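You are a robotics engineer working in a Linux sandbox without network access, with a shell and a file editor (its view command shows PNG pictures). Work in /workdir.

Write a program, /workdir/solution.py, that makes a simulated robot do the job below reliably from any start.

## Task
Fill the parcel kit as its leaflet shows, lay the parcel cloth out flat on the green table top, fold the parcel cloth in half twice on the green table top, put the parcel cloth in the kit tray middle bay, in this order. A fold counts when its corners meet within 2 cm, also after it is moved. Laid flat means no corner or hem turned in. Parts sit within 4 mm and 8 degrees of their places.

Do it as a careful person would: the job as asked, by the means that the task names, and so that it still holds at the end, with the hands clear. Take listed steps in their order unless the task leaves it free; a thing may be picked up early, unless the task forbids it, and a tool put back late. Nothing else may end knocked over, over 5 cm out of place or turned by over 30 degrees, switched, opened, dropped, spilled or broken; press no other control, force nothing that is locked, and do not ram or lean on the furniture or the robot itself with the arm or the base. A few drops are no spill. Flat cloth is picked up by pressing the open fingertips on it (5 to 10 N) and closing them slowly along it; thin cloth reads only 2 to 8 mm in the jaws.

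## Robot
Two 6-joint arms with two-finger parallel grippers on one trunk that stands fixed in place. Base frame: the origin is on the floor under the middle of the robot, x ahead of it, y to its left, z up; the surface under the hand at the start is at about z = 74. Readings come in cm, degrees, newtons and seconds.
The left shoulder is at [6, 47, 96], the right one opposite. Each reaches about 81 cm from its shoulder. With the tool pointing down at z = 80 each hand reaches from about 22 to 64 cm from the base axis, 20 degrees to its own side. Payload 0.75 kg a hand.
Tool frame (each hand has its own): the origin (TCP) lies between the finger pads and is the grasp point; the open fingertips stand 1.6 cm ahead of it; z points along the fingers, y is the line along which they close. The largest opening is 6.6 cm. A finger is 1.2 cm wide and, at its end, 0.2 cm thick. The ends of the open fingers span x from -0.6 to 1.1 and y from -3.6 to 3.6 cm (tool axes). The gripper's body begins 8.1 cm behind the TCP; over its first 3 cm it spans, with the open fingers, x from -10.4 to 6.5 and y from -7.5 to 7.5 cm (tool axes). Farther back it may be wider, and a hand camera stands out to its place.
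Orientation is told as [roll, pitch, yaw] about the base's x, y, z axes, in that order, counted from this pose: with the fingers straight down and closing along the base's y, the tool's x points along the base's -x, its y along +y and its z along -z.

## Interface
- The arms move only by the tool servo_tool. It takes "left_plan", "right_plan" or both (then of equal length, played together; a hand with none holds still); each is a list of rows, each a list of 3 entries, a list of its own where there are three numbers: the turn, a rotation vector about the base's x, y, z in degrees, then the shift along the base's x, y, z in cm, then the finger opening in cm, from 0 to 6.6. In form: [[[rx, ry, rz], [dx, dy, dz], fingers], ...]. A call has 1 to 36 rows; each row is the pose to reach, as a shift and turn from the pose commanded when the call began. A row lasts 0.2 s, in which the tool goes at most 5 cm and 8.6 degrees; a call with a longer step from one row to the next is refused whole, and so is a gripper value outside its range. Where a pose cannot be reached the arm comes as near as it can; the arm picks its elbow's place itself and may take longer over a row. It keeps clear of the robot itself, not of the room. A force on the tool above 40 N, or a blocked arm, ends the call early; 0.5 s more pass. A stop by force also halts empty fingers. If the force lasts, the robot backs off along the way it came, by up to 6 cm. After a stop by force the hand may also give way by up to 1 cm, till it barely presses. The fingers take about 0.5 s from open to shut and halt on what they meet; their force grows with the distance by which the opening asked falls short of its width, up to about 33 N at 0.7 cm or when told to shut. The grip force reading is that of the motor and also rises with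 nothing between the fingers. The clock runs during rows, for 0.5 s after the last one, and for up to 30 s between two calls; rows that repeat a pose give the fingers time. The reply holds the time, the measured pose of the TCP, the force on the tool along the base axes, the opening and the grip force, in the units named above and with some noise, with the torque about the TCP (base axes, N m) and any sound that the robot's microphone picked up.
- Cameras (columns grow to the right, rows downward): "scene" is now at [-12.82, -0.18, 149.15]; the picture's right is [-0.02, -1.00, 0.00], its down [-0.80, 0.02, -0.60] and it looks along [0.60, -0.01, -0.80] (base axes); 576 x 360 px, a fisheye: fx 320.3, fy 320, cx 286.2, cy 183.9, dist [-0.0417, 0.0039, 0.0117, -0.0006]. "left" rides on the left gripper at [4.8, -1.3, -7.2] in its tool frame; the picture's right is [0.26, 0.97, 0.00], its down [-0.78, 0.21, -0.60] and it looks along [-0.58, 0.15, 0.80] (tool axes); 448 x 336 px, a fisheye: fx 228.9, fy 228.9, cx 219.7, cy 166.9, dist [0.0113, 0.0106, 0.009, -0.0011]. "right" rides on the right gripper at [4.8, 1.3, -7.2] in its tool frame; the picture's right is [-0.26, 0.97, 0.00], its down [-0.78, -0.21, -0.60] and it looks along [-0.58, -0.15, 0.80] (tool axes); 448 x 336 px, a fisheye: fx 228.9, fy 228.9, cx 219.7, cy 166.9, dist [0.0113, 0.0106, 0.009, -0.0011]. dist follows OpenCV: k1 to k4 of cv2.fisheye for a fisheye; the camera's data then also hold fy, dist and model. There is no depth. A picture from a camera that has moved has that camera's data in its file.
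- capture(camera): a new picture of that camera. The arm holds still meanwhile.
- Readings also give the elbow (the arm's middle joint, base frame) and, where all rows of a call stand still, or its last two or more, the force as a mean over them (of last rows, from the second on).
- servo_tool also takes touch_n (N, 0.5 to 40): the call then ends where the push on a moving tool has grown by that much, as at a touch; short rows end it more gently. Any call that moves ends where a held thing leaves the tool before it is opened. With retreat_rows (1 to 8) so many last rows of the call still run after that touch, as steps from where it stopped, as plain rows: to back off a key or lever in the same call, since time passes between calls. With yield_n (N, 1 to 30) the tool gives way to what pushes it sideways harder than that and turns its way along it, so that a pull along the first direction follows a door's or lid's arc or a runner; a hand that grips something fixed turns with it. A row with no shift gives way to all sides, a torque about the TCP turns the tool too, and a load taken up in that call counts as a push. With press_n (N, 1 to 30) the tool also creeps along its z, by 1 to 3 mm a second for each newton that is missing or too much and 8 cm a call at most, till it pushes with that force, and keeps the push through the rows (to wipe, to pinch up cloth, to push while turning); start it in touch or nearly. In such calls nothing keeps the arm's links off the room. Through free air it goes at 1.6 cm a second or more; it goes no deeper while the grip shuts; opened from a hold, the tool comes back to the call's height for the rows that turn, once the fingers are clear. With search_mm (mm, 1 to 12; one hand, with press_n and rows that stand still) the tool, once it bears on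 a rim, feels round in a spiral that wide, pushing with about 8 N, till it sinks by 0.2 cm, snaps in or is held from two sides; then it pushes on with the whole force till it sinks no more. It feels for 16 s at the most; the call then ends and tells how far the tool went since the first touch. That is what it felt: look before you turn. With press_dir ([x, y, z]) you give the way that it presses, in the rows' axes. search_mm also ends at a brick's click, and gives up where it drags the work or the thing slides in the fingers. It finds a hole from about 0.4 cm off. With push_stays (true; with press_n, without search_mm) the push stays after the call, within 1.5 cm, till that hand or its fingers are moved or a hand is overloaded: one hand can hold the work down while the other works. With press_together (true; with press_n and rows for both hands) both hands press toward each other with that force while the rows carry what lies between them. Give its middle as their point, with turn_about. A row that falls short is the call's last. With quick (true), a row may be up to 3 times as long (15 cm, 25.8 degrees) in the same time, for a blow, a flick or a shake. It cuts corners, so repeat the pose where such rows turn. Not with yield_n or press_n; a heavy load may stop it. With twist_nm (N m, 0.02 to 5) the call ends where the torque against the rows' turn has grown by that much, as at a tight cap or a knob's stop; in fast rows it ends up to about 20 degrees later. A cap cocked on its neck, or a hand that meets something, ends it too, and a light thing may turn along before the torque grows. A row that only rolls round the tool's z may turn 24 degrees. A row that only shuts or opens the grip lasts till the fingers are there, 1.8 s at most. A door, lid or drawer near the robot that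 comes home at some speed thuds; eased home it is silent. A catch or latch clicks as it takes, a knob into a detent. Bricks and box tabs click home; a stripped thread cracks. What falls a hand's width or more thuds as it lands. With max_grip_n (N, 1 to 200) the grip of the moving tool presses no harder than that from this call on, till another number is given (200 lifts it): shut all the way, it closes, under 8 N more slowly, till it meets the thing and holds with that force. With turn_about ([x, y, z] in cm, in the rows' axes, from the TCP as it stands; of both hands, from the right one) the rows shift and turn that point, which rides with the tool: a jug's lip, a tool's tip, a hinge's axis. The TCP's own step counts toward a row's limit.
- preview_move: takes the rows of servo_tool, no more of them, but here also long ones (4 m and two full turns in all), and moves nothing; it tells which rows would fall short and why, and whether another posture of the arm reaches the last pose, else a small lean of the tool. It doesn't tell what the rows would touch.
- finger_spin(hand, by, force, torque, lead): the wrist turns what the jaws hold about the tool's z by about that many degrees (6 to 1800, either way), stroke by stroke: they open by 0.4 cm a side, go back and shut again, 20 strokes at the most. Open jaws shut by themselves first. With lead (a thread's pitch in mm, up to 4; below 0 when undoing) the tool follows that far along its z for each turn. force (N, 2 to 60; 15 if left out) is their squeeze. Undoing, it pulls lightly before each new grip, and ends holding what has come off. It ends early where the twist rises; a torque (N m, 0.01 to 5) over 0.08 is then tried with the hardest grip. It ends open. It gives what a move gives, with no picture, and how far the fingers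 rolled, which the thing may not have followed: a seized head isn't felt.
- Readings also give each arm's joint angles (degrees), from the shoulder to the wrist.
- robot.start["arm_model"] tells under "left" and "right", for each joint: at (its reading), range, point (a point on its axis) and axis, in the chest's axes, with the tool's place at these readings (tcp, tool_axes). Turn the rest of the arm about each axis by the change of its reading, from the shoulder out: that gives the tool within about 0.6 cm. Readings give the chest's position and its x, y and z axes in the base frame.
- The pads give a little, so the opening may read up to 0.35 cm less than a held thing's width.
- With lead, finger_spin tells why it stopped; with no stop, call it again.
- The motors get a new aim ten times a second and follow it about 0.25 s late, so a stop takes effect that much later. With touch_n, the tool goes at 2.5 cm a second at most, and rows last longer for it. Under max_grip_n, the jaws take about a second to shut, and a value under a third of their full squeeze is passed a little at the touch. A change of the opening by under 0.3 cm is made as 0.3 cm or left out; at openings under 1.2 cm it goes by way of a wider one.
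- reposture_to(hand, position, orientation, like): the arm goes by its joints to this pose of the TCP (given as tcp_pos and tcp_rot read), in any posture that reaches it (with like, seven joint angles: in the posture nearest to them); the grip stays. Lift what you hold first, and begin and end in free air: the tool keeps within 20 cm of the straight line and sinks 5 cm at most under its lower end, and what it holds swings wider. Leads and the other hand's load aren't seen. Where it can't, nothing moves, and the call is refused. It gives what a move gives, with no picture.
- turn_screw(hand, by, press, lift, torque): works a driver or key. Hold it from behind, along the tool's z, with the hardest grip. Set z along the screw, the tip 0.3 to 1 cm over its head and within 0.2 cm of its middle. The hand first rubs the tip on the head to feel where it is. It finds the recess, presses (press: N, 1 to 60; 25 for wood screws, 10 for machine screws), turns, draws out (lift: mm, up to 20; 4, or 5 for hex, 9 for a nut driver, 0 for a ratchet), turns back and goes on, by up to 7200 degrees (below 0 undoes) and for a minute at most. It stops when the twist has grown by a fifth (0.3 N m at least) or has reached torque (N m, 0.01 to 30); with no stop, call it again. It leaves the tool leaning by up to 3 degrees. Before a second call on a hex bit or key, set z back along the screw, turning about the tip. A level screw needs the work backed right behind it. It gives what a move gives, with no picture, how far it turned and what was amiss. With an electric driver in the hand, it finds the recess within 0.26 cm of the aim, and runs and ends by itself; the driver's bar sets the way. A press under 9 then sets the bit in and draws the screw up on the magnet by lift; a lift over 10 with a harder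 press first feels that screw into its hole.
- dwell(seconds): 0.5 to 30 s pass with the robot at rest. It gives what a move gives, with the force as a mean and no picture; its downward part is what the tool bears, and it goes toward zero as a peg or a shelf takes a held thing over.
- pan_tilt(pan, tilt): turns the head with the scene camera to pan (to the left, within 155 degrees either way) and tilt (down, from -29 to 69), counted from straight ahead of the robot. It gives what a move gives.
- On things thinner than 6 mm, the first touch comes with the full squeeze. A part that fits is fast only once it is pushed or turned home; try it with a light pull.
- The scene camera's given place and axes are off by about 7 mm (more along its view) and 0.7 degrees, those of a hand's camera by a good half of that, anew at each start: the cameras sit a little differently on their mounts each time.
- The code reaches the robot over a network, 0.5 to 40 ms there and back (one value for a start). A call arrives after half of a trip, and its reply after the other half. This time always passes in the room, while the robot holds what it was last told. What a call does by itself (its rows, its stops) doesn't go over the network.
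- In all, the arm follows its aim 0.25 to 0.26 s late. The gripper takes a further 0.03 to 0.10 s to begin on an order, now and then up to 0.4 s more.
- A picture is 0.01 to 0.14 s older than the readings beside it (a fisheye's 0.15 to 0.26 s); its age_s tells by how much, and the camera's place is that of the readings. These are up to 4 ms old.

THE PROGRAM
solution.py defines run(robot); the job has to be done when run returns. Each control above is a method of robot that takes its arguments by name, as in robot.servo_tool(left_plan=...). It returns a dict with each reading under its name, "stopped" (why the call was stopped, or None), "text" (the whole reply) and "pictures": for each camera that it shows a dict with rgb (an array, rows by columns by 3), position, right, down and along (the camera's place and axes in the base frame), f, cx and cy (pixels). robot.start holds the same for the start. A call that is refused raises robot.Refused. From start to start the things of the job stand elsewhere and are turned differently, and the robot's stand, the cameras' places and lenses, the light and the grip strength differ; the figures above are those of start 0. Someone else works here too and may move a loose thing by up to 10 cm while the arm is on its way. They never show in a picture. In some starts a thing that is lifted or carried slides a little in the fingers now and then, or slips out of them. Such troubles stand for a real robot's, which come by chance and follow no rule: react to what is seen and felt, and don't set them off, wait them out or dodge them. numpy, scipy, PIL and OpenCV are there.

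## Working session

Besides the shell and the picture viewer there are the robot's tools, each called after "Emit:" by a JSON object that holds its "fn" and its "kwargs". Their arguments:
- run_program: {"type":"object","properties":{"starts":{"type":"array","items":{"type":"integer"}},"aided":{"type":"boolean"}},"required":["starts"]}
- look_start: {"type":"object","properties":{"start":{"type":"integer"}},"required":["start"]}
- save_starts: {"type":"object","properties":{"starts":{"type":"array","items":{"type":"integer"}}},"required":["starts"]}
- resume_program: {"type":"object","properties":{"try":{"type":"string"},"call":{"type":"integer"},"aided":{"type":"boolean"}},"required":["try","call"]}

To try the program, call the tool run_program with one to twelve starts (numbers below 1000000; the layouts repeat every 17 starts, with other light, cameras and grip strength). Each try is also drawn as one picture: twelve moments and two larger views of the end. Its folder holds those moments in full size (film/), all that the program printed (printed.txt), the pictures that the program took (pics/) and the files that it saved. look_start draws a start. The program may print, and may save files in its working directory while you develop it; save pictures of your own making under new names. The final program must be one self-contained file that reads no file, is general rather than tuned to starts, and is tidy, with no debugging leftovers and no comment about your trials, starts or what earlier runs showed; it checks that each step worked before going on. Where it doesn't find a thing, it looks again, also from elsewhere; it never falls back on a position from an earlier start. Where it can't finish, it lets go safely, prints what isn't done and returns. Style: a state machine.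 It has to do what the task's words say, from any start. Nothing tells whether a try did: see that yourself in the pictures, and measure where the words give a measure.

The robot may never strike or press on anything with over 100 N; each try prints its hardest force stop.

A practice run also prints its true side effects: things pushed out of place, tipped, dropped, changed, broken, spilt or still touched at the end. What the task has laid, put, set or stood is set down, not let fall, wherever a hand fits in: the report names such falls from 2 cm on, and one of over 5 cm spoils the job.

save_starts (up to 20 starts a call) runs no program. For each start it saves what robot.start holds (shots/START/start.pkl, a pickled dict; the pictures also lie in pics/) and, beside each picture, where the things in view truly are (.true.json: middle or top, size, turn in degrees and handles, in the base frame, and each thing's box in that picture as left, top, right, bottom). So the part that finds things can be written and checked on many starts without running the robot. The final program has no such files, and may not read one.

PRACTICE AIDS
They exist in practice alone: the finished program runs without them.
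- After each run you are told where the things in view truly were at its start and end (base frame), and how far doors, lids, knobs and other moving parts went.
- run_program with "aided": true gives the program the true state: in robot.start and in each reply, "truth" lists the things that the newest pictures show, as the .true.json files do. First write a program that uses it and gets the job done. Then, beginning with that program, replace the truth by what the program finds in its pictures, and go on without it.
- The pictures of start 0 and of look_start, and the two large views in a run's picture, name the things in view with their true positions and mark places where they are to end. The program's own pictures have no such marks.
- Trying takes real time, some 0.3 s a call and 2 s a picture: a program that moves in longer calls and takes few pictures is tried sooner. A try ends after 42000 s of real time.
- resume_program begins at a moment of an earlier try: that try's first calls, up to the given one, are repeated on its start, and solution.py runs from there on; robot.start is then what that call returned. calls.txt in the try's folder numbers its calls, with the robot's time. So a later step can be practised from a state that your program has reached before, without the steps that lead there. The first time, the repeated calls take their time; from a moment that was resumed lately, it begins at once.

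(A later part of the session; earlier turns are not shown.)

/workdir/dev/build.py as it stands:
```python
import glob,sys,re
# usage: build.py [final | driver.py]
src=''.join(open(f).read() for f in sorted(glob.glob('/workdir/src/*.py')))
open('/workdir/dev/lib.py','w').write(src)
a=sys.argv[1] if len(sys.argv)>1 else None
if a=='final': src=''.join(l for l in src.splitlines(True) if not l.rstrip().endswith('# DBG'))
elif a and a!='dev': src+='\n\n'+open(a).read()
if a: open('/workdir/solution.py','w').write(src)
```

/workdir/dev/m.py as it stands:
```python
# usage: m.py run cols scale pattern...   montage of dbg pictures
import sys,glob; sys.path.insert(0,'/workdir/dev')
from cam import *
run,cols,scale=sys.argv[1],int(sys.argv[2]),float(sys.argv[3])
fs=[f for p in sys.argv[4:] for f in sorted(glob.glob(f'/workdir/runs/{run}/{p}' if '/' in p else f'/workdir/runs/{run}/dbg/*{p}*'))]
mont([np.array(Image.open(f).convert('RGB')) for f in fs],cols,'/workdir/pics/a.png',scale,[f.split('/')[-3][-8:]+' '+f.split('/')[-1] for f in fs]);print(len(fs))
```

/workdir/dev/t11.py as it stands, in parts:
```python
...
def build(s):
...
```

Emit:
{"fn": "run_program", "kwargs": {"starts": [0,1,2,3,4,5,6,8,13,15], "aided": true}}

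```text
start 0: the program ran to its end; ended at 804 s after 427 calls; force stops 0; side effects: none; picture: runs/009_start0/film.png
truly, at the start (base frame, cm): black foam block middle [31.9, 47.0, 76.0], turned 25.0 degrees; pink foam block middle [37.4, 27.6, 76.0], turned -78.0 degrees; thread reel middle [31.7, 17.3, 77.1], turned -95.0 degrees; gum bottle middle [49.0, -13.1, 77.9], turned -147.0 degrees; gum bottle middle [25.4, 0.3, 77.9], turned 121.0 degrees; thread reel middle [44.3, 42.9, 77.1], turned 8.0 degrees; candle middle [20.9, 21.1, 78.2], turned -86.0 degrees; wax stick middle [23.5, 11.9, 74.8], turned -105.0 degrees; parcel seal middle [37.6, 17.2, 78.2], turned 145.0 degrees; wax stick middle [32.1, -0.3, 74.8], turned -114.0 degrees; candle middle [42.1, -8.7, 78.2], turned -118.0 degrees; parcel cloth middle [46.1, 7.1, 75.7], its own corners [[35.1, 14.5, 74.1], [46.9, 14.5, 74.1], [61.2, 4.0, 74.1], [42.1, -6.3, 74.1]], 32% lying open; green table top top [47.0, 0.0, 74.0], turned -90.0 degrees; kit tray middle bay top [34.0, -33.0, 74.4], turned -90.0 degrees; parcel kit leaflet middle [62.2, 37.2, 87.3], turned -89.0 degrees; kit tray middle [34.0, -33.0, 75.5], turned -90.0 degrees
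truly, at the end (base frame, cm): black foam block middle [33.6, -21.5, 76.4], turned 91.0 degrees; pink foam block middle [34.0, -46.5, 76.4], turned 91.0 degrees; thread reel middle [24.7, -21.6, 77.5], turned -109.0 degrees; gum bottle middle [36.7, -21.5, 78.3], turned -146.0 degrees; gum bottle middle [30.6, -21.6, 78.3], turned 60.0 degrees; thread reel middle [42.7, -21.3, 77.5], turned -49.0 degrees; candle middle [24.5, -46.6, 78.6], turned -55.0 degrees; wax stick middle [29.2, -46.6, 78.9], turned -179.0 degrees; parcel seal middle [33.9, -46.5, 78.6], turned 58.0 degrees; wax stick middle [38.7, -46.3, 78.9], turned -179.0 degrees; candle middle [43.4, -46.3, 78.6], turned -161.0 degrees; parcel cloth middle [33.1, 2.1, 74.5], its own corners [[20.8, 21.6, 75.0], [42.8, 22.9, 74.1], [42.9, -17.7, 74.1], [21.6, -18.5, 74.9]], 69% lying open; green table top top [47.0, 0.0, 74.0], turned -90.0 degrees; kit tray middle bay top [33.9, -34.0, 74.4], turned -89.0 degrees; kit tray middle [33.9, -34.0, 75.5], turned -89.0 degrees
seat: the kit tray is not where it was
seat: the kit tray is not where it was
take: the fingers shut to 0.0 cm, not on the thread reel
cloth no reach

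start 1: the program ran to its end; ended at 440 s after 245 calls; force stops 0; side effects: none; picture: runs/009_start1/film.png
truly, at the start (base frame, cm): black foam block middle [43.3, 33.8, 76.0], turned 112.0 degrees; pink foam block middle [38.5, 21.0, 76.0], turned -90.0 degrees; thread reel middle [47.9, 7.9, 77.1], turned 174.0 degrees; gum bottle middle [61.9, 2.2, 77.9], turned 175.0 degrees; gum bottle middle [26.3, -19.1, 77.9], turned 176.0 degrees; thread reel middle [35.5, 4.4, 77.1], turned -180.0 degrees; candle middle [48.0, 14.8, 78.2], turned -116.0 degrees; wax stick middle [29.7, -11.0, 74.8], turned -60.0 degrees; parcel seal middle [43.2, -13.5, 78.2], turned -95.0 degrees; wax stick middle [31.2, 2.0, 74.8], turned -93.0 degrees; candle middle [49.1, -23.9, 78.2], turned -61.0 degrees; parcel cloth middle [49.8, -8.8, 75.8], its own corners [[39.7, -5.3, 74.1], [52.9, -4.4, 74.1], [65.2, -11.8, 74.1], [43.9, -18.6, 74.1]], 29% lying open; green table top top [52.0, -10.0, 74.0], turned -90.0 degrees; kit tray middle bay top [39.0, -43.0, 74.4], turned -90.0 degrees; kit tray middle [39.0, -43.0, 75.5], turned -90.0 degrees
truly, at the end (base frame, cm): black foam block middle [39.1, -30.5, 76.4], turned 90.0 degrees; pink foam block middle [39.0, -55.5, 76.4], turned 90.0 degrees; thread reel middle [48.2, -30.5, 77.5], turned 131.0 degrees; gum bottle middle [61.9, 2.2, 77.9], turned 175.0 degrees; gum bottle middle [36.1, -30.5, 78.3], turned 147.0 degrees; thread reel middle [30.1, -30.5, 77.5], turned 153.0 degrees; candle middle [29.0, -21.4, 78.2], turned -132.0 degrees; wax stick middle [29.7, -11.0, 74.8], turned -60.0 degrees; parcel seal middle [36.3, -21.5, 78.2], turned -94.0 degrees; wax stick middle [31.2,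 2.0, 74.8], turned -93.0 degrees; candle middle [47.4, -14.1, 78.4], turned -56.0 degrees; parcel cloth middle [49.8, -8.8, 75.7], its own corners [[39.7, -5.3, 74.1], [52.9, -4.4, 74.1], [65.2, -11.8, 74.1], [43.9, -18.7, 74.1]], 29% lying open; green table top top [52.0, -10.0, 74.0], turned -90.0 degrees; kit tray middle bay top [39.1, -43.1, 74.4], turned -90.0 degrees; kit tray middle [39.1, -43.1, 75.5], turned -90.0 degrees; foam corner middle [13.6, 87.0, 75.8], turned -90.0 degrees

start 2: the program ran to its end; ended at 757 s after 413 calls; force stops 0; side effects: none; picture: runs/009_start2/film.png
truly, at the start (base frame, cm): black foam block middle [32.3, 42.0, 76.0], turned 111.0 degrees; pink foam block middle [33.7, 26.3, 76.0], turned -101.0 degrees; thread reel middle [33.6, 12.0, 77.1], turned -100.0 degrees; gum bottle middle [25.6, -10.5, 77.9], turned -49.0 degrees; gum bottle middle [32.4, 3.3, 77.9], turned -4.0 degrees; thread reel middle [40.3, 15.9, 77.1], turned -24.0 degrees; candle middle [33.8, 18.0, 78.2], turned -54.0 degrees; wax stick middle [21.4, 7.4, 74.8], turned -69.0 degrees; parcel seal middle [32.8, -9.0, 78.2], turned -156.0 degrees; wax stick middle [27.4, 7.0, 74.8], turned -98.0 degrees; candle middle [40.1, -18.1, 78.2], turned -63.0 degrees; parcel cloth middle [47.6, -1.3, 75.6], its own corners [[36.9, 3.0, 74.1], [51.6, 6.9, 74.1], [60.7, -6.3, 74.1], [43.6, -14.5, 74.3]], 31% lying open; green table top top [47.0, -5.0, 74.0], turned -90.0 degrees; kit tray middle bay top [34.0, -38.0, 74.4], turned -90.0 degrees; kit tray middle [34.0, -38.0, 75.5], turned -90.0 degrees; parcel kit leaflet middle [61.5, 32.9, 87.3], turned -91.0 degrees
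truly, at the end (base frame, cm): black foam block middle [34.3, -24.9, 76.4], turned -91.0 degrees; pink foam block middle [34.1, -50.0, 76.4], turned 90.0 degrees; thread reel middle [43.2, -25.0, 77.5], turned 125.0 degrees; gum bottle middle [37.3, -25.0, 78.3], turned -80.0 degrees; gum bottle middle [31.3, -24.9, 78.3], turned -34.0 degrees; thread reel middle [25.3, -24.8, 77.5], turned -55.0 degrees; candle middle [24.7, -50.0, 78.6], turned -128.0 degrees; wax stick middle [38.8, -50.1, 78.9], turned 180.0 degrees; parcel seal middle [34.0, -50.0, 78.6], turned 144.0 degrees; wax stick middle [29.3, -50.0, 78.9], turned 180.0 degrees; candle middle [43.5, -50.1, 78.6], turned -107.0 degrees; parcel cloth middle [44.5, 16.7, 76.3], its own corners [[35.3, 23.6, 74.6], [47.2, 23.1, 74.5], [51.2, 18.6, 74.1], [37.7, 11.1, 74.3]], 17% lying open; green table top top [47.0, -5.0, 74.0], turned -90.0 degrees; kit tray middle bay top [34.2, -37.5, 74.4], turned -90.0 degrees; kit tray middle [34.2, -37.5, 75.5], turned -90.0 degrees
seat: the black foam block does not go in
seat: the black foam block is not where it was
cloth no reach

start 3: the program ran to its end; ended at 198 s after 106 calls; force stops 0; side effects: pk black is still touched; picture: runs/009_start3/film.png
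truly, at the start (base frame, cm): black foam block middle [38.5, 30.0, 76.0], turned -82.0 degrees; pink foam block middle [33.2, 17.3, 76.0], turned -87.0 degrees; thread reel middle [36.3, 5.9, 77.1], turned 78.0 degrees; gum bottle middle [35.8, -22.2, 77.9], turned -14.0 degrees; gum bottle middle [25.3, -24.5, 77.9], turned 9.0 degrees; thread reel middle [50.0, 10.5, 77.1], turned -76.0 degrees; candle middle [24.9, 7.0, 78.2], turned -88.0 degrees; wax stick middle [20.5, -5.8, 74.8], turned -104.0 degrees; parcel seal middle [35.0, -13.2, 78.2], turned -97.0 degrees; wax stick middle [29.3, -1.7, 74.8], turned -125.0 degrees; candle middle [34.7, -28.9, 78.2], turned -58.0 degrees; parcel cloth middle [48.1, -9.7, 75.9], its own corners [[36.3, -4.2, 74.1], [50.5, -5.1, 74.1], [65.4, -6.2, 74.1], [46.7, -25.4, 74.1]], 35% lying open; green table top top [47.0, -15.0, 74.0], turned -90.0 degrees; kit tray middle bay top [34.0, -48.0, 74.4], turned -90.0 degrees; kit tray middle [34.0, -48.0, 75.5], turned -90.0 degrees; parcel kit leaflet middle [63.7, 20.5, 87.3], turned -90.0 degrees
truly, at the end (base frame, cm): black foam block middle [19.3, -56.7, 100.3], turned 74.0 degrees; pink foam block middle [33.2, 17.3, 76.0], turned -87.0 degrees; thread reel middle [36.3, 5.9, 77.1], turned 78.0 degrees; gum bottle middle [35.8, -22.2, 77.9], turned -14.0 degrees; gum bottle middle [25.3, -24.5, 77.9], turned 9.0 degrees; thread reel middle [50.0, 10.5, 77.1], turned -76.0 degrees; candle middle [24.9, 7.0, 78.2], turned -88.0 degrees; wax stick middle [20.5, -5.8, 74.8], turned -104.0 degrees; parcel seal middle [35.0, -13.2, 78.2], turned -97.0 degrees; wax stick middle [29.3, -1.7, 74.8], turned -125.0 degrees; candle middle [34.7, -28.9, 78.2], turned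 -58.0 degrees; parcel cloth middle [48.1, -9.7, 75.9], its own corners [[36.3, -4.2, 74.1], [50.5, -5.1, 74.1], [65.4, -6.2, 74.1], [46.7, -25.4, 74.1]], 35% lying open; green table top top [47.0, -15.0, 74.0], turned -90.0 degrees; kit tray middle bay top [34.2, -48.0, 74.4], turned -91.0 degrees; kit tray middle [34.2, -48.0, 75.5], turned -91.0 degrees; folded orange t-shirt middle [30.1, 84.2, 77.5], turned -89.0 degrees
seat: the black foam block is not seen in its place
take: no black foam block is in sight
take: no black foam block is in sight
take: no black foam block is in sight
take: no black foam block is in sight

start 4: the program crashed; ended at 9 s after 4 calls; force stops 0; side effects: none; picture: runs/009_start4/film.png
truly, at the start (base frame, cm): black foam block middle [34.6, 28.5, 76.0], turned -29.0 degrees; pink foam block middle [44.1, 10.7, 76.0], turned 91.0 degrees; thread reel middle [36.7, -10.2, 77.1], turned -113.0 degrees; gum bottle middle [24.9, -26.0, 77.9], turned -90.0 degrees; gum bottle middle [37.6, -17.0, 77.9], turned 96.0 degrees; thread reel middle [46.1, -0.2, 77.1], turned 143.0 degrees; candle middle [31.5, 3.2, 78.2], turned -71.0 degrees; wax stick middle [28.0, -5.2, 74.8], turned -84.0 degrees; parcel seal middle [44.0, -33.3, 78.2], turned 18.0 degrees; wax stick middle [30.2, -17.0, 74.8], turned -86.0 degrees; candle middle [36.1, -27.7, 78.2], turned -84.0 degrees; parcel cloth middle [53.4, -18.7, 75.8], its own corners [[43.5, -16.7, 74.1], [53.2, -10.1, 74.1], [69.5, -18.0, 74.1], [50.0, -32.6, 74.2]], 32% lying open; green table top top [52.0, -20.0, 74.0], turned -90.0 degrees; kit tray middle bay top [39.0, -53.0, 74.4], turned -90.0 degrees; kit tray middle [39.0, -53.0, 75.5], turned -90.0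 degrees; parcel kit leaflet middle [68.7, 14.4, 87.3], turned -92.0 degrees
truly, at the end (base frame, cm): black foam block middle [34.6, 28.5, 76.0], turned -29.0 degrees; pink foam block middle [44.1, 10.7, 76.0], turned 91.0 degrees; thread reel middle [36.7, -10.2, 77.1], turned -113.0 degrees; gum bottle middle [24.9, -26.0, 77.9], turned -90.0 degrees; gum bottle middle [37.6, -17.0, 77.9], turned 96.0 degrees; thread reel middle [46.1, -0.2, 77.1], turned 143.0 degrees; candle middle [31.5, 3.2, 78.2], turned -71.0 degrees; wax stick middle [28.0, -5.2, 74.8], turned -84.0 degrees; parcel seal middle [44.0, -33.3, 78.2], turned 18.0 degrees; wax stick middle [30.2, -17.0, 74.8], turned -86.0 degrees; candle middle [36.1, -27.7, 78.2], turned -84.0 degrees; parcel cloth middle [53.4, -18.7, 75.8], its own corners [[43.5, -16.7, 74.1], [53.2, -10.1, 74.1], [69.5, -18.0, 74.1], [50.0, -32.6, 74.2]], 32% lying open; green table top top [52.0, -20.0, 74.0], turned -90.0 degrees; kit tray middle bay top [39.0, -53.0, 74.4], turned -90.0 degrees; kit tray middle [39.0, -53.0, 75.5], turned -90.0 degrees; foam corner middle [13.6, 77.0, 75.8], turned -90.0 degrees
Traceback (most recent call last):
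ValueError: not enough values to unpack (expected 2, got 0)

During handling of the above exception, another exception occurred:

Traceback (most recent call last):
  File "solution.py", line 1988, in run
    Job(robot).run()
    ~~~~~~~~~~~~~~^^
  File "solution.py", line 1978, in run
    state = self.STATES[state](self)
  File "solution.py", line 1908, in calibrate
    self.finder.overview()
    ~~~~~~~~~~~~~~~~~~~~^^
  File "solution.py", line 1208, in overview
    self.lay(thing, fit.T)
    ~~~~~~~~^^^^^^^^^^^^^^
  File "solution.py", line 1234, in lay
    top = thing.shape.top + 0.4 * (thing is not self.tray and TRAY.beside(self.tray.T, pos(T)) < 0)
                                                              ~~~~~~~~~~~^^^^^^^^^^^^^^^^^^^^^
  File "solution.py", line 504, in beside
    return box_distance(apply(inv(T), on_table(spots))[..., :2], self.half[:2])
                              ~~~^^^
  File "solution.py", line 60, in inv
    return np.linalg.inv(T)
           ~~~~~~~~~~~~~^^^
numpy.linalg.LinAlgError: 0-dimensional array given. Array must be at least two-dimensional

start 5: the program ran to its end; ended at 652 s after 367 calls; force stops 0; side effects: none; picture: runs/009_start5/film.png
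truly, at the start (base frame, cm): black foam block middle [33.0, 23.9, 76.0], turned -80.0 degrees; pink foam block middle [32.8, 12.7, 76.0], turned -84.0 degrees; thread reel middle [30.7, 2.5, 77.1], turned 83.0 degrees; gum bottle middle [22.6, -16.5, 77.9], turned -58.0 degrees; gum bottle middle [24.3, -25.6, 77.9], turned 27.0 degrees; thread reel middle [37.9, 34.9, 77.1], turned 47.0 degrees; candle middle [27.1, -5.0, 78.2], turned -80.0 degrees; wax stick middle [20.2, -2.3, 74.8], turned -81.0 degrees; parcel seal middle [38.4, -29.4, 78.2], turned 10.0 degrees; wax stick middle [32.7, -18.0, 74.8], turned -103.0 degrees; candle middle [28.3, -17.1, 78.2], turned -99.0 degrees; parcel cloth middle [46.9, -6.4, 76.0], its own corners [[37.2, -3.4, 74.1], [48.6, 1.3, 75.8], [61.5, -9.3, 74.1], [43.2, -18.3, 74.1]], 27% lying open; green table top top [47.0, -15.0, 74.0], turned -90.0 degrees; kit tray middle bay top [34.0, -48.0, 74.4], turned -90.0 degrees; kit tray middle [34.0, -48.0, 75.5], turned -90.0 degrees; parcel kit leaflet middle [59.1, 18.5, 87.3], turned -94.0 degrees
truly, at the end (base frame, cm): black foam block middle [33.8, -35.6, 76.4], turned 90.0 degrees; pink foam block middle [33.9, -60.6, 76.4], turned 90.0 degrees; thread reel middle [42.8, -35.5, 77.5], turned 36.0 degrees; gum bottle middle [30.8, -35.7, 78.3], turned -87.0 degrees; gum bottle middle [36.8, -35.6, 78.3], turned 57.0 degrees; thread reel middle [24.7, -35.6, 77.5], turned -28.0 degrees; candle middle [24.5, -60.5, 78.6], turned 176.0 degrees; wax stick middle [32.8, -60.8, 79.2], turned -100.0 degrees; parcel seal middle [33.8, -60.8, 84.2], turned -41.0 degrees; wax stick middle [38.5, -60.6, 78.9], turned 90.0 degrees; candle middle [43.4, -60.5, 78.6], turned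 -174.0 degrees; parcel cloth middle [44.2, -24.7, 75.8], its own corners [[38.4, -30.0, 74.1], [48.7, -14.6, 74.1], [39.0, -29.4, 74.2], [35.1, -25.3, 75.1]], 22% lying open; green table top top [47.0, -15.0, 74.0], turned -90.0 degrees; kit tray middle bay top [33.9, -48.0, 74.4], turned -90.0 degrees; kit tray middle [33.9, -48.0, 75.5], turned -90.0 degrees; folded orange t-shirt middle [30.1, 84.2, 77.5], turned -89.0 degrees
take: the fingers shut to 0.0 cm, not on the wax stick
seat: the parcel seal has left the fingers
cloth no reach

start 6: the program ran to its end; ended at 203 s after 105 calls; force stops 0; side effects: none; picture: runs/009_start6/film.png
truly, at the start (base frame, cm): black foam block middle [35.0, 28.9, 76.0], turned -90.0 degrees; pink foam block middle [36.2, 20.6, 76.0], turned -90.0 degrees; thread reel middle [30.2, 9.5, 77.1], turned 5.0 degrees; gum bottle middle [37.3, -2.6, 77.9], turned -96.0 degrees; gum bottle middle [34.2, -12.4, 77.9], turned -114.0 degrees; thread reel middle [43.5, 13.3, 77.1], turned 149.0 degrees; candle middle [40.0, 5.7, 78.2], turned -70.0 degrees; wax stick middle [26.4, -4.1, 74.8], turned -55.0 degrees; parcel seal middle [25.0, -13.8, 78.2], turned -7.0 degrees; wax stick middle [32.9, -0.4, 74.8], turned -92.0 degrees; candle middle [41.2, -16.3, 78.2], turned -77.0 degrees; parcel cloth middle [49.4, -9.0, 75.7], its own corners [[41.0, -3.5, 74.1], [54.0, -3.9, 74.2], [65.0, -10.4, 74.1], [43.3, -20.0, 74.1]], 30% lying open; green table top top [52.0, -10.0, 74.0], turned -90.0 degrees; kit tray middle bay top [39.0, -43.0, 74.4], turned -90.0 degrees; kit tray middle [39.0, -43.0, 75.5], turned -90.0 degrees
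truly, at the end (base frame, cm): black foam block middle [50.9, -17.4, 77.2], turned 31.0 degrees; pink foam block middle [36.2, 20.6, 76.0], turned -90.0 degrees; thread reel middle [30.2, 9.5, 77.1], turned 5.0 degrees; gum bottle middle [37.3, -2.6, 77.9], turned -96.0 degrees; gum bottle middle [34.2, -12.4, 77.9], turned -114.0 degrees; thread reel middle [43.5, 13.3, 77.1], turned 149.0 degrees; candle middle [40.0, 5.7, 78.2], turned -70.0 degrees; wax stick middle [26.4, -4.1, 74.8], turned -55.0 degrees; parcel seal middle [25.0, -13.8, 78.2], turned -7.0 degrees; wax stick middle [32.9, -0.4, 74.8], turned -92.0 degrees; candle middle [41.2, -16.3, 78.2], turned -77.0 degrees; parcel cloth middle [49.3, -9.0, 75.3], its own corners [[41.0, -3.4, 74.1], [54.0, -3.9, 74.3], [64.9, -10.3, 74.1], [44.2, -22.6, 74.1]], 31% lying open; green table top top [52.0, -10.0, 74.0], turned -90.0 degrees; kit tray middle bay top [39.1, -42.9, 74.4], turned -90.0 degrees; kit tray middle [39.1, -42.9, 75.5], turned -90.0 degrees; foam corner middle [13.6, 87.0, 75.8], turned -90.0 degrees
take: the black foam block is not where it was
seat: the black foam block does not go in
take: the black foam block is not where it was
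take: the black foam block is not where it was

start 8: the program ran to its end; ended at 268 s after 131 calls; force stops 0; side effects: none; picture: runs/009_start8/film.png
truly, at the start (base frame, cm): black foam block middle [35.0, 38.0, 76.0], turned 32.0 degrees; pink foam block middle [38.5, 21.0, 76.0], turned -90.0 degrees; thread reel middle [27.2, 13.0, 77.1], turned 141.0 degrees; gum bottle middle [38.2, -13.3, 77.9], turned 168.0 degrees; gum bottle middle [37.3, -5.2, 77.9], turned 167.0 degrees; thread reel middle [35.9, 1.5, 77.1], turned 98.0 degrees; candle middle [45.5, 5.7, 78.2], turned -79.0 degrees; wax stick middle [30.3, -12.7, 74.8], turned -109.0 degrees; parcel seal middle [55.1, -20.4, 78.2], turned -175.0 degrees; wax stick middle [29.9, 2.7, 74.8], turned -86.0 degrees; candle middle [40.1, -20.9, 78.2], turned -104.0 degrees; parcel cloth middle [52.0, -4.2, 75.8], its own corners [[41.2, 0.7, 74.1], [51.9, 5.8, 74.3], [65.0, -7.2, 74.1], [47.4, -17.0, 74.1]], 34% lying open; green table top top [52.0, -10.0, 74.0], turned -90.0 degrees; kit tray middle bay top [39.0, -43.0, 74.4], turned -90.0 degrees; kit tray middle [39.0, -43.0, 75.5], turned -90.0 degrees; parcel kit leaflet middle [64.7, 27.3, 87.3], turned -96.0 degrees
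truly, at the end (base frame, cm): black foam block middle [38.8, -30.5, 77.7], turned 90.0 degrees; pink foam block middle [49.1, -12.5, 80.2], turned 133.0 degrees; thread reel middle [27.2, 13.0, 77.1], turned 141.0 degrees; gum bottle middle [38.2, -13.3, 77.9], turned 168.0 degrees; gum bottle middle [37.3, -5.2, 77.9], turned 167.0 degrees; thread reel middle [35.9, 1.5, 77.1], turned 98.0 degrees; candle middle [45.5, 5.7, 78.2], turned -79.0 degrees; wax stick middle [30.3, -12.7, 74.8], turned -109.0 degrees; parcel seal middle [55.1, -20.4, 78.2], turned -175.0 degrees; wax stick middle [29.9, 2.7, 74.8], turned -86.0 degrees; candle middle [40.1, -20.9, 78.3], turned -104.0 degrees; parcel cloth middle [51.9, -4.1, 75.6], its own corners [[41.0, 0.4, 74.1], [51.0, 6.5, 74.2], [65.1, -7.2, 74.1], [47.2, -17.2, 74.1]], 36% lying open; kit tray middle bay top [38.9, -43.0, 74.4], turned -90.0 degrees; kit tray middle [38.9, -43.0, 75.5], turned -90.0 degrees; foam corner middle [13.6, 87.0, 75.8], turned -90.0 degrees; folded orange t-shirt middle [35.1, 89.2, 77.5], turned -89.0 degrees
seat: the kit tray is not where it was
seat: the kit tray is not where it was
seat: the kit tray is not where it was
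take: the pink foam block is not where it was

start 13: the program ran to its end; ended at 239 s after 110 calls; force stops 0; side effects: pk black is still touched; picture: runs/009_start13/film.png
truly, at the start (base frame, cm): black foam block middle [35.4, 33.7, 76.0], turned -70.0 degrees; pink foam block middle [34.2, 15.3, 76.0], turned -90.0 degrees; thread reel middle [23.3, 3.3, 77.1], turned -104.0 degrees; gum bottle middle [21.7, -17.8, 77.9], turned -96.0 degrees; gum bottle middle [31.2, -15.9, 77.9], turned -68.0 degrees; thread reel middle [40.5, 2.3, 77.1], turned 10.0 degrees; candle middle [27.2, 9.4, 78.2], turned -64.0 degrees; wax stick middle [24.2, -9.3, 74.8], turned -98.0 degrees; parcel seal middle [47.2, -26.3, 78.2], turned -16.0 degrees; wax stick middle [28.6, -3.6, 74.8], turned -95.0 degrees; candle middle [30.4, -28.2, 78.2], turned -122.0 degrees; parcel cloth middle [49.3, -12.6, 75.8], its own corners [[40.0, -7.3, 74.1], [52.5, -7.7, 74.1], [62.2, -18.0, 74.1], [47.2, -25.0, 74.1]], 32% lying open; green table top top [47.0, -15.0, 74.0], turned -90.0 degrees; kit tray middle bay top [34.0, -48.0, 74.4], turned -90.0 degrees; kit tray middle [34.0, -48.0, 75.5], turned -90.0 degrees; parcel kit leaflet middle [62.7, 26.8, 87.3], turned -91.0 degrees
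truly, at the end (base frame, cm): black foam block middle [18.0, -56.7, 100.2], turned 74.0 degrees; pink foam block middle [34.2, 15.3, 76.0], turned -90.0 degrees; thread reel middle [23.3, 3.3, 77.1], turned -104.0 degrees; gum bottle middle [21.7, -17.8, 77.9], turned -96.0 degrees; gum bottle middle [31.2, -15.9, 77.9], turned -68.0 degrees; thread reel middle [40.5, 2.3, 77.1], turned 10.0 degrees; candle middle [27.2, 9.4, 78.2], turned -64.0 degrees; wax stick middle [24.2, -9.3, 74.8], turned -98.0 degrees; parcel seal middle [47.2, -26.3, 78.2], turned -16.0 degrees; wax stick middle [28.6, -3.6, 74.8], turned -95.0 degrees; candle middle [30.4, -28.2, 78.2], turned -122.0 degrees; parcel cloth middle [49.3, -12.6, 75.8], its own corners [[40.0, -7.3, 74.1], [52.5, -7.7, 74.1], [62.2, -18.0, 74.1], [47.2, -25.0, 74.1]], 32% lying open; green table top top [47.0, -15.0, 74.0], turned -90.0 degrees; kit tray middle bay top [34.1, -47.9, 74.4], turned -90.0 degrees; kit tray middle [34.1, -47.9, 75.5], turned -90.0 degrees; folded orange t-shirt middle [30.1, 84.2, 77.5], turned -89.0 degrees
seat: the black foam block is not seen in its place
take: no black foam block is in sight
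take: no black foam block is in sight
take: no black foam block is in sight
take: no black foam block is in sight

start 15: the program ran to its end; ended at 550 s after 294 calls; force stops 0; side effects: none; picture: runs/009_start15/film.png
truly, at the start (base frame, cm): black foam block middle [33.5, 23.7, 76.0], turned -89.0 degrees; pink foam block middle [33.8, 16.5, 76.0], turned -91.0 degrees; thread reel middle [43.5, 37.5, 77.1], turned -130.0 degrees; gum bottle middle [21.9, 7.8, 77.9], turned -46.0 degrees; gum bottle middle [38.7, -25.7, 77.9], turned 80.0 degrees; thread reel middle [44.3, 1.6, 77.1], turned -8.0 degrees; candle middle [23.2, 2.6, 78.2], turned -62.0 degrees; wax stick middle [20.0, -5.3, 74.8], turned -95.0 degrees; parcel seal middle [45.1, -27.8, 78.2], turned 179.0 degrees; wax stick middle [29.5, -16.0, 74.8], turned -128.0 degrees; candle middle [39.1, -19.0, 78.2], turned -69.0 degrees; parcel cloth middle [43.3, -11.6, 75.9], its own corners [[33.7, -7.9, 74.1], [47.0, -3.4, 74.3], [58.7, -14.0, 74.1], [45.5, -15.8, 75.9]], 26% lying open; green table top top [47.0, -15.0, 74.0], turned -90.0 degrees; kit tray middle bay top [34.0, -48.0, 74.4], turned -90.0 degrees; kit tray middle [34.0, -48.0, 75.5], turned -90.0 degrees
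truly, at the end (base frame, cm): black foam block middle [33.7, -35.6, 76.4], turned 91.0 degrees; pink foam block middle [34.0, -60.6, 76.4], turned 91.0 degrees; thread reel middle [24.8, -35.7, 77.5], turned 140.0 degrees; gum bottle middle [30.8, -35.6, 78.3], turned -76.0 degrees; gum bottle middle [36.6, -35.5, 78.3], turned 65.0 degrees; thread reel middle [42.6, -35.4, 77.5], turned -37.0 degrees; candle middle [43.3, -60.5, 78.6], turned -151.0 degrees; wax stick middle [20.0, -5.3, 74.8], turned -95.0 degrees; parcel seal middle [42.3, -23.9, 78.2], turned -178.0 degrees; wax stick middle [29.5, -16.0, 74.8], turned -128.0 degrees; candle middle [39.1, -19.0, 78.2], turned -69.0 degrees; parcel cloth middle [43.3, -11.6, 75.8], its own corners [[33.7, -7.9, 74.1], [47.0, -3.4, 74.3], [58.7, -14.0, 74.1], [45.7, -15.8, 75.5]], 26% lying open; green table top top [47.0, -15.0, 74.0], turned -90.0 degrees; kit tray middle bay top [33.9, -48.1, 74.4], turned -89.0 degrees; kit tray middle [33.9, -48.1, 75.5], turned -89.0 degrees; folded orange t-shirt middle [30.1, 84.2, 77.5], turned -89.0 degrees
take: the candle is not where it was
```

```bash
cd /workdir
for s in 0 2 5; do echo == $s; sed -n '/STATE finish/,$p' runs/009_start$s/log.txt | grep -v "slab\|heap" | cut -c1-250; done
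```

```text
== 0
[377 720] STATE finish CHECKPOINT 377 24.82 -45.50 720.30
[391 751] corners 0 3 P(37.69 15.88 75.60|x 134.4|z 0.000 0.000 -1.000) P(42.72 -4.26 75.83|x -106.9|z 0.075 0.248 -0.966)
[394 757] shot above (((35.90 17.70 74.20) (47.00 14.50 74.10) (61.20 4.00 74.10) (42.10 -6.30 74.10)) 0.33 79.10) w 4.03 3.99 tcp [37.71 16.   82.56] [42.65 -4.31 82.97]
[395 759] air (([-3.8  4.   2.6]) ([-2.8 -2.5  2.3]))
[396 761] pressed (([ 0.52 -0.38  0.33] [-5.5  3.7 15.6]) ([0.22 0.38 0.08] [-6.1 -6.7  8.6]))
[397 770] shut (([ 0.92 -0.31  0.34] [-1.7  3.2 13.3] 0.26) ([0.59 0.34 0.14] [-3.4 -3.6  8.3] 0.20))
[400 772] shot pinched (((35.70 17.40 78.50) (47.00 14.50 74.10) (60.40 2.50 74.10) (42.00 -6.50 78.10)) 0.32 79.40) w 0.26 0.20 tcp [37.53 16.12 79.33] [42.78 -4.27 79.51]
[402 776] shot hang (((36.10 13.60 107.00) (41.60 16.70 81.70) (37.50 -15.40 78.30) (37.30 -11.80 107.20)) 0.18 107.20) w 0.26 0.20 tcp [ 38.06  12.78 107.91] [ 38.02  -9.38 107.86]
[404 776] shot hang (((36.10 13.60 107.00) (42.70 15.60 81.60) (36.10 -13.20 78.10) (37.40 -11.80 107.20)) 0.18 107.20) w 0.26 0.20 tcp [ 38.06  12.78 107.91] [ 38.02  -9.38 107.86]
[405 777] stretch 24.00 0.00 [  8.7 -10.    4.9] [ 9.7 11.3  6.5] 0.26 0.20 ((36.00 14.60 107.20) (40.70 17.80 81.80) (34.80 -13.60 78.30) (37.20 -12.70 107.30))
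[406 778] stretch 25.50 0.03 [ 8.  -8.8  4.5] [ 8.7 11.2  5.4] 0.26 0.20 ((35.90 15.30 107.10) (40.80 18.20 81.70) (35.60 -15.00 78.30) (37.20 -13.50 107.40))
[407 780] stretch 27.00 0.03 [ 9.  -9.   4.4] [ 8.9 10.2  5.1] 0.26 0.20 ((36.00 16.10 107.20) (41.10 19.10 81.70) (35.10 -15.30 78.30) (37.20 -14.20 107.40))
[408 781] stretch 28.50 0.11 [ 8.1 -8.3  3.1] [ 8.5 10.8  5.7] 0.26 0.20 ((36.00 16.90 107.10) (40.50 19.90 81.60) (35.30 -16.10 78.30) (37.20 -14.90 107.40))
[409 782] stretch 30.00 0.03 [ 8.2 -8.2  4.6] [ 9.4 10.1  4.7] 0.26 0.20 ((36.00 17.60 107.20) (41.10 20.50 81.70) (35.20 -16.60 78.20) (37.10 -15.70 107.40))
[410 784] stretch 31.50 0.09 [ 7.7 -8.4  4.7] [8.8 9.7 4.9] 0.26 0.20 ((36.00 18.30 107.20) (41.20 20.80 81.60) (35.10 -17.00 78.20) (37.10 -16.40 107.40))
[411 785] stretch 33.00 0.10 [ 7.5 -8.1  4. ] [7.6 8.8 4.5] 0.26 0.20 ((36.00 19.10 107.20) (40.70 21.50 81.60) (35.20 -17.20 78.20) (37.10 -17.10 107.40))
[412 786] stretch 34.50 0.15 [ 7.9 -7.   3.4] [8.1 8.2 4. ] 0.26 0.20 ((36.00 19.80 107.20) (41.10 21.70 81.50) (34.60 -17.40 78.20) (37.10 -17.90 107.40))
[413 788] stretch 36.00 0.22 [ 8.6 -6.7  3.9] [8.5 8.2 4.3] 0.26 0.20 ((36.00 20.50 107.20) (40.90 22.10 81.40) (35.40 -17.50 78.10) (37.10 -18.60 107.40))
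[414 789] stretch 37.50 0.83 [ 6.8 -8.6  3.2] [ 8.3 10.8  4.1] 0.26 0.20 ((35.80 21.00 107.20) (40.60 22.50 81.50) (35.20 -17.50 78.00) (36.90 -19.00 107.30))
[415 789] shot taut (((35.80 21.00 107.20) (40.60 22.40 81.50) (35.20 -17.40 78.00) (36.90 -19.00 107.30)) 0.11 107.30) w 0.26 0.20 tcp [ 37.76  20.08 108.1 ] [ 37.65 -16.59 108.08]
[417 789] shot taut (((35.80 21.00 107.20) (40.70 22.40 81.40) (35.20 -17.40 78.00) (36.90 -19.00 107.30)) 0.11 107.30) w 0.26 0.20 tcp [ 37.76  20.08 108.1 ] [ 37.65 -16.59 108.08]
[419 796] shot laid (((20.90 20.80 75.80) (42.80 22.80 74.10) (43.00 -17.60 74.10) (21.70 -18.00 76.10)) 0.66 77.60) w 0.26 0.20 tcp [22.97 19.9  76.6 ] [ 22.94 -16.35  76.59]
[421 796] shot laid (((20.90 20.80 75.80) (42.80 22.80 74.10) (43.00 -17.60 74.10) (21.60 -18.00 76.10)) 0.66 77.60) w 0.26 0.20 tcp [22.97 19.9  76.6 ] [ 22.94 -16.35  76.59]
[425 800] shot free (((20.80 21.60 75.00) (42.80 22.90 74.10) (42.90 -17.70 74.10) (21.60 -18.50 74.90)) 0.69 76.40) w 3.46 3.50 tcp [22.98 19.86 84.77] [ 22.96 -16.34  84.61]
[427 804] shot flat (((20.80 21.60 75.00) (42.80 22.90 74.10) (42.90 -17.70 74.10) (21.60 -18.50 74.90)) 0.69 76.40) w 3.46 3.50 tcp [ 23.97  58.01 106.17] [ 23.93 -57.93 106.06]
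[427 804] sides [40.11 22.06 40.6  21.33]
[427 804] RETRY no reach
== 2
[349 663] STATE finish CHECKPOINT 349 23.98 -49.88 663.00
[365 698] corners 0 3 P(39.26 2.24 75.60|x 157.8|z 0.000 0.000 -1.000) P(43.92 -12.15 75.60|x -106.4|z 0.000 0.000 -1.000)
[369 710] shot above (((36.90 3.20 74.10) (51.90 6.80 74.10) (60.70 -5.90 74.10) (43.20 -14.60 74.30)) 0.32 79.10) w 3.83 4.00 tcp [39.56  2.95 82.21] [ 45.39 -13.51  83.27]
[370 712] air (([-5.9  9.6 -0.2]) ([-1.6 -8.8  4.8]))
[371 714] pressed (([0.73 1.02 0.19] [-5.4 10.3 20.3]) ([ 2.15 -0.25  0.89] [  1.1 -12.2  15.2]))
[372 721] STOPPED stopped in row 9 (left hand): the held thing left the tool; the commanded pose is now the measured one time: 720.7
left_tcp_pos: [40.36, 3.1, 75.74]
left_tcp_rot: [-1.1, 0.9, -17.2]
left_contact_force: [-4.4, 4.8, 2.3]
left_mean force: [-6.26, 14.42, 15.97]
left_moment: [-0.12, 0.01, -0.03]
left_gripper_width: 0.43
left_grip_force: 2.1
left_joint angles: [51.5, 56.4, 0.0, 57.0, 1.5, 66.8, 33.6]
left_elbow: [23.59, 24.92, 107.61]
right_tcp_pos: [44.76, -13.61, 75.82]
right_tcp_rot: [1.2, 1.2, 65.3]

[372 721] shut (([1.56 0.99 0.26] [-4.4  4.8  2.3] 0.43) ([ 1.36 -0.29  0.11] [-1.4  0.2  2.8] 0.35))
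[375 723] shot pinched (((38.80 2.30 76.40) (52.60 6.80 74.10) (61.00 -6.30 74.10) (42.30 -14.90 74.30)) 0.32 81.10) w 0.27 0.00 tcp [40.25  3.3  79.02] [ 44.05 -12.95  78.96]
[377 726] shot hang (((35.60 6.60 105.40) (40.10 10.20 81.20) (47.00 7.30 75.10) (31.20 6.00 88.60)) 0.10 109.20) w 0.27 0.00 tcp [ 36.94   7.6  107.94] [ 37.53 -12.59 108.28]
[379 726] shot hang (((35.60 6.60 105.40) (39.90 10.20 81.10) (46.80 7.30 75.00) (31.10 5.90 88.60)) 0.10 109.20) w 0.27 0.00 tcp [ 36.94   7.6  107.94] [ 37.53 -12.59 108.28]
[380 728] stretch 24.00 0.06 [  9.6 -12.    6.5] [8.2 9.8 4.7] 0.27 0.00 ((36.70 8.40 105.60) (39.40 12.00 81.40) (45.90 10.60 74.90) (31.90 6.60 88.90))
[381 729] stretch 25.50 0.11 [  9.1 -12.4   5.5] [8.6 8.2 4.9] 0.27 0.00 ((36.70 9.10 105.60) (40.30 13.30 81.50) (46.80 11.60 75.10) (31.80 8.10 89.00))
[382 731] stretch 27.00 0.08 [  9.5 -12.3   6.1] [4.2 4.3 1.5] 0.27 0.00 ((36.70 9.80 105.70) (40.60 14.20 81.60) (47.30 12.40 75.30) (32.10 8.40 88.90))
[383 732] stretch 28.50 0.18 [  9.1 -10.5   5.2] [8.6 8.5 5.1] 0.27 0.00 ((36.70 10.50 105.70) (40.30 15.00 81.60) (46.80 13.30 75.30) (31.90 9.20 89.00))
[384 733] stretch 30.00 0.07 [  8.3 -11.6   4.7] [6.8 7.4 5.2] 0.27 0.00 ((36.70 11.30 105.70) (40.30 15.60 81.60) (46.80 13.90 75.30) (32.00 10.00 89.00))
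[385 734] stretch 31.50 0.13 [  8.1 -10.1   4.9] [8.  7.  4.1] 0.27 0.00 ((36.60 12.10 105.70) (40.20 16.40 81.60) (46.70 14.60 75.20) (31.90 10.80 89.00))
[386 736] stretch 33.00 0.22 [ 8.  -9.7  5.3] [7.4 6.4 5.2] 0.27 0.00 ((36.60 12.80 105.70) (40.30 17.10 81.60) (46.90 15.40 75.30) (31.90 11.50 89.00))
[387 737] stretch 34.50 0.16 [ 8.1 -9.   4.8] [7.2 7.6 5. ] 0.27 0.00 ((36.60 13.60 105.70) (40.30 18.00 81.60) (46.80 16.20 75.30) (31.90 12.30 89.00))
[388 738] stretch 36.00 0.15 [ 7.4 -8.4  4.7] [6.3 6.4 3. ] 0.27 0.00 ((36.60 14.30 105.70) (40.30 18.70 81.60) (46.90 17.00 75.30) (31.90 13.00 89.00))
[389 740] stretch 37.50 0.08 [ 7.  -8.9  4.1] [8.8 6.7 4.3] 0.27 0.00 ((36.60 15.10 105.70) (40.20 19.50 81.60) (46.70 17.80 75.30) (31.90 13.80 89.00))
[390 741] stretch 39.00 0.17 [ 7.7 -8.3  3.5] [6.9 6.2 4.7] 0.27 0.00 ((36.60 15.80 105.70) (40.20 20.10 81.60) (46.80 18.40 75.30) (31.90 14.40 89.00))
[391 742] stretch 40.50 0.12 [ 8.2 -7.9  3.8] [7.5 6.7 3.4] 0.27 0.00 ((36.60 16.60 105.80) (40.30 21.00 81.70) (46.80 19.30 75.30) (31.80 15.30 89.10))
[392 742] shot taut (((36.60 16.60 105.80) (40.30 21.00 81.70) (46.80 19.30 75.30) (31.80 15.30 89.10)) 0.10 109.50) w 0.27 0.00 tcp [ 37.8   17.63 108.34] [ 37.92 -22.75 108.21]
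[394 742] shot taut (((36.60 16.60 105.80) (40.10 20.80 81.60) (46.70 19.10 75.30) (31.90 15.30 89.10)) 0.10 109.50) w 0.27 0.00 tcp [ 37.8   17.63 108.34] [ 37.92 -22.75 108.21]
[396 744] shot laid (((41.80 17.80 112.40) (45.00 22.90 88.50) (51.40 21.10 82.00) (36.80 16.90 95.80)) 0.10 116.20) w 0.27 0.00 tcp [ 42.97  18.89 114.99] [ 44.47 -22.69 115.36]
[398 744] shot laid (((41.80 17.80 112.40) (45.20 23.40 88.60) (51.40 21.70 82.00) (36.80 17.00 95.80)) 0.10 116.20) w 0.27 0.00 tcp [ 42.97  18.89 114.99] [ 44.47 -22.69 115.36]
[408 752] shot free (((35.30 23.60 74.60) (47.20 23.10 74.50) (51.20 18.60 74.10) (37.70 11.10 74.30)) 0.17 81.90) w 3.48 3.51 tcp [ 42.81  19.03 115.9 ] [ 44.68 -22.87 115.44]
[413 757] shot flat (((35.30 23.60 74.60) (47.20 23.10 74.50) (51.20 18.60 74.10) (37.70 11.10 74.30)) 0.17 81.90) w 3.48 3.51 tcp [ 23.39  52.24 106.26] [ 24.33 -51.24 106.02]
[413 757] sides [12.73 11.91  6.03 15.44]
[413 757] RETRY no reach
== 5
[304 563] STATE finish CHECKPOINT 304 23.48 -57.00 563.00
[319 595] corners 0 3 P(38.21 -3.53 75.83|x 72.8|z -0.076 -0.247 -0.966) P(43.74 -17.42 75.60|x 162.7|z 0.000 0.000 -1.000)
[323 607] shot above (((37.20 -3.40 74.10) (48.60 1.30 75.80) (61.50 -9.30 74.10) (43.20 -18.30 74.10)) 0.27 79.80) w 3.98 3.96 tcp [38.1  -3.55 83.  ] [ 43.83 -17.34  82.65]
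[324 609] air (([-7.4 10.2  2.3]) ([-2.3 -2.3  2.3]))
[325 611] pressed (([ 0.42 -0.6   0.51] [ 1.1 -1.3  9.9]) ([ 0.31  0.34 -0.05] [-4.1 -3.7  9.3]))
[326 615] shut (([ 0.49 -0.56  0.46] [-1.6  3.1  9.7] 0.00) ([ 0.43  0.58 -0.  ] [-1.5  0.3  8.8] 0.18))
[329 617] shot pinched (((35.90 -3.30 74.10) (48.70 1.20 76.50) (60.30 -8.00 74.10) (43.50 -17.60 77.70)) 0.30 79.00) w 0.00 0.18 tcp [38.11 -3.37 79.3 ] [ 43.69 -17.46  79.22]
[331 621] shot hang (((33.70 -0.60 74.10) (49.30 0.30 77.00) (30.90 -24.70 81.80) (37.40 -15.00 106.10)) 0.22 107.50) w 0.00 0.16 tcp [ 38.23   7.11 107.54] [ 37.84 -14.98 107.79]
[333 621] shot hang (((33.70 -0.60 74.10) (49.40 0.30 77.00) (31.60 -26.00 82.10) (37.40 -15.00 106.10)) 0.22 107.50) w 0.00 0.16 tcp [ 38.23   7.11 107.54] [ 37.84 -14.98 107.79]
[334 622] stretch 24.00 0.26 [  9.  -12.7   6.2] [8.1 8.  3.9] 0.00 0.16 ((32.90 -0.30 74.10) (49.50 -0.20 78.00) (35.90 -24.30 80.90) (37.50 -16.00 106.40))
[335 624] stretch 25.50 0.19 [  9.8 -12.8   5.9] [7.2 7.7 4.5] 0.00 0.16 ((32.70 -0.40 74.10) (49.60 -0.20 78.00) (35.90 -25.70 81.00) (37.60 -16.70 106.40))
[336 625] stretch 27.00 0.20 [ 10.3 -12.2   6.8] [7.2 7.5 4.5] 0.00 0.16 ((31.80 -1.60 74.10) (50.00 -0.20 77.90) (35.20 -27.10 81.40) (37.50 -17.40 106.40))
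[337 626] stretch 28.50 0.22 [  8.6 -10.6   5.8] [7.3 8.  2.9] 0.00 0.16 ((31.30 -2.30 74.10) (50.00 -0.20 78.10) (35.60 -27.90 81.30) (37.50 -18.20 106.40))
[338 628] stretch 30.00 0.22 [  8.1 -10.8   4.9] [7.6 6.7 3.2] 0.00 0.16 ((30.40 -3.50 74.10) (50.00 -0.40 78.30) (34.90 -28.50 81.30) (37.50 -18.90 106.40))
[339 629] stretch 31.50 0.13 [  8.2 -11.1   5.5] [6.1 7.5 3.1] 0.00 0.16 ((27.80 -6.30 74.10) (49.80 -1.20 78.60) (32.00 -28.50 81.60) (37.60 -19.70 106.40))
[340 630] stretch 33.00 0.16 [  8.5 -10.4   5.5] [7.3 5.6 3.1] 0.00 0.16 ((26.30 -10.20 74.10) (49.90 -1.70 78.40) (34.90 -18.70 80.60) (37.50 -20.50 106.40))
[341 632] stretch 34.50 0.15 [ 8.2 -8.6  4.7] [7.3 6.6 2.9] 0.00 0.16 ((25.90 -10.80 74.10) (50.30 -2.20 77.80) (32.40 -20.50 80.80) (37.50 -21.20 106.40))
[342 633] stretch 36.00 0.13 [ 8.4 -9.5  4.7] [7.  5.4 3. ] 0.00 0.16 ((25.60 -11.50 74.10) (51.20 -1.90 75.50) (32.30 -21.40 80.90) (37.60 -21.90 106.50))
[343 634] stretch 37.50 0.17 [ 7.5 -9.4  3.9] [6.8 5.5 2.9] 0.00 0.16 ((25.40 -12.20 74.10) (51.30 -2.10 74.20) (32.10 -22.40 80.90) (37.60 -22.70 106.40))
[344 635] stretch 39.00 0.16 [ 7.5 -8.   4.8] [7.4 5.3 3.8] 0.00 0.16 ((25.30 -12.80 74.10) (51.20 -2.30 74.10) (32.00 -23.60 80.80) (37.60 -23.50 106.40))
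[345 637] stretch 40.50 -0.02 [ 3.8 -4.5  1.2] [6.4 5.8 3.1] 0.00 0.16 ((25.20 -13.70 74.10) (51.00 -3.00 74.10) (32.40 -23.10 80.90) (37.50 -24.20 106.40))
[346 637] shot taut (((25.20 -13.70 74.10) (51.00 -3.00 74.10) (32.40 -23.10 80.90) (37.50 -24.20 106.40)) 0.36 107.70) w 0.00 0.16 tcp [ 37.92  16.31 108.26] [ 37.99 -24.2  108.06]
[348 637] shot taut (((25.20 -13.70 74.10) (51.00 -3.00 74.10) (32.60 -22.70 80.90) (37.50 -24.20 106.40)) 0.36 107.70) w 0.00 0.16 tcp [ 37.92  16.31 108.26] [ 37.99 -24.2  108.06]
[350 639] shot laid (((43.80 -26.30 77.80) (48.80 -14.80 74.10) (42.50 -25.60 89.60) (42.90 -24.20 115.70)) 0.18 117.00) w 0.00 0.16 tcp [ 41.35  18.34 115.86] [ 43.37 -24.27 117.18]
[352 639] shot laid (((42.70 -27.80 77.90) (48.80 -14.80 74.10) (41.90 -25.60 89.60) (42.90 -24.20 115.70)) 0.19 117.00) w 0.00 0.16 tcp [ 41.35  18.34 115.86] [ 43.37 -24.27 117.18]
[362 645] shot free (((38.40 -30.00 74.10) (48.70 -14.60 74.10) (39.00 -29.40 74.20) (35.10 -25.30 75.10)) 0.22 79.40) w 3.49 3.46 tcp [ 41.18  18.79 116.62] [ 43.61 -24.32 117.14]
[367 652] shot flat (((38.40 -30.00 74.10) (48.70 -14.60 74.10) (39.00 -29.40 74.20) (35.10 -25.30 75.10)) 0.22 79.40) w 3.49 3.46 tcp [ 22.93  53.36 106.24] [ 24.44 -51.43 107.29]
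[367 652] sides [ 5.83 18.53 17.7   5.73]
[367 652] RETRY no reach
```

```bash
cd /workdir && python3 dev/m.py 009_start0 4 0.85 heap_left above pinched hang taut_scene laid free flat
```

```text
16
```

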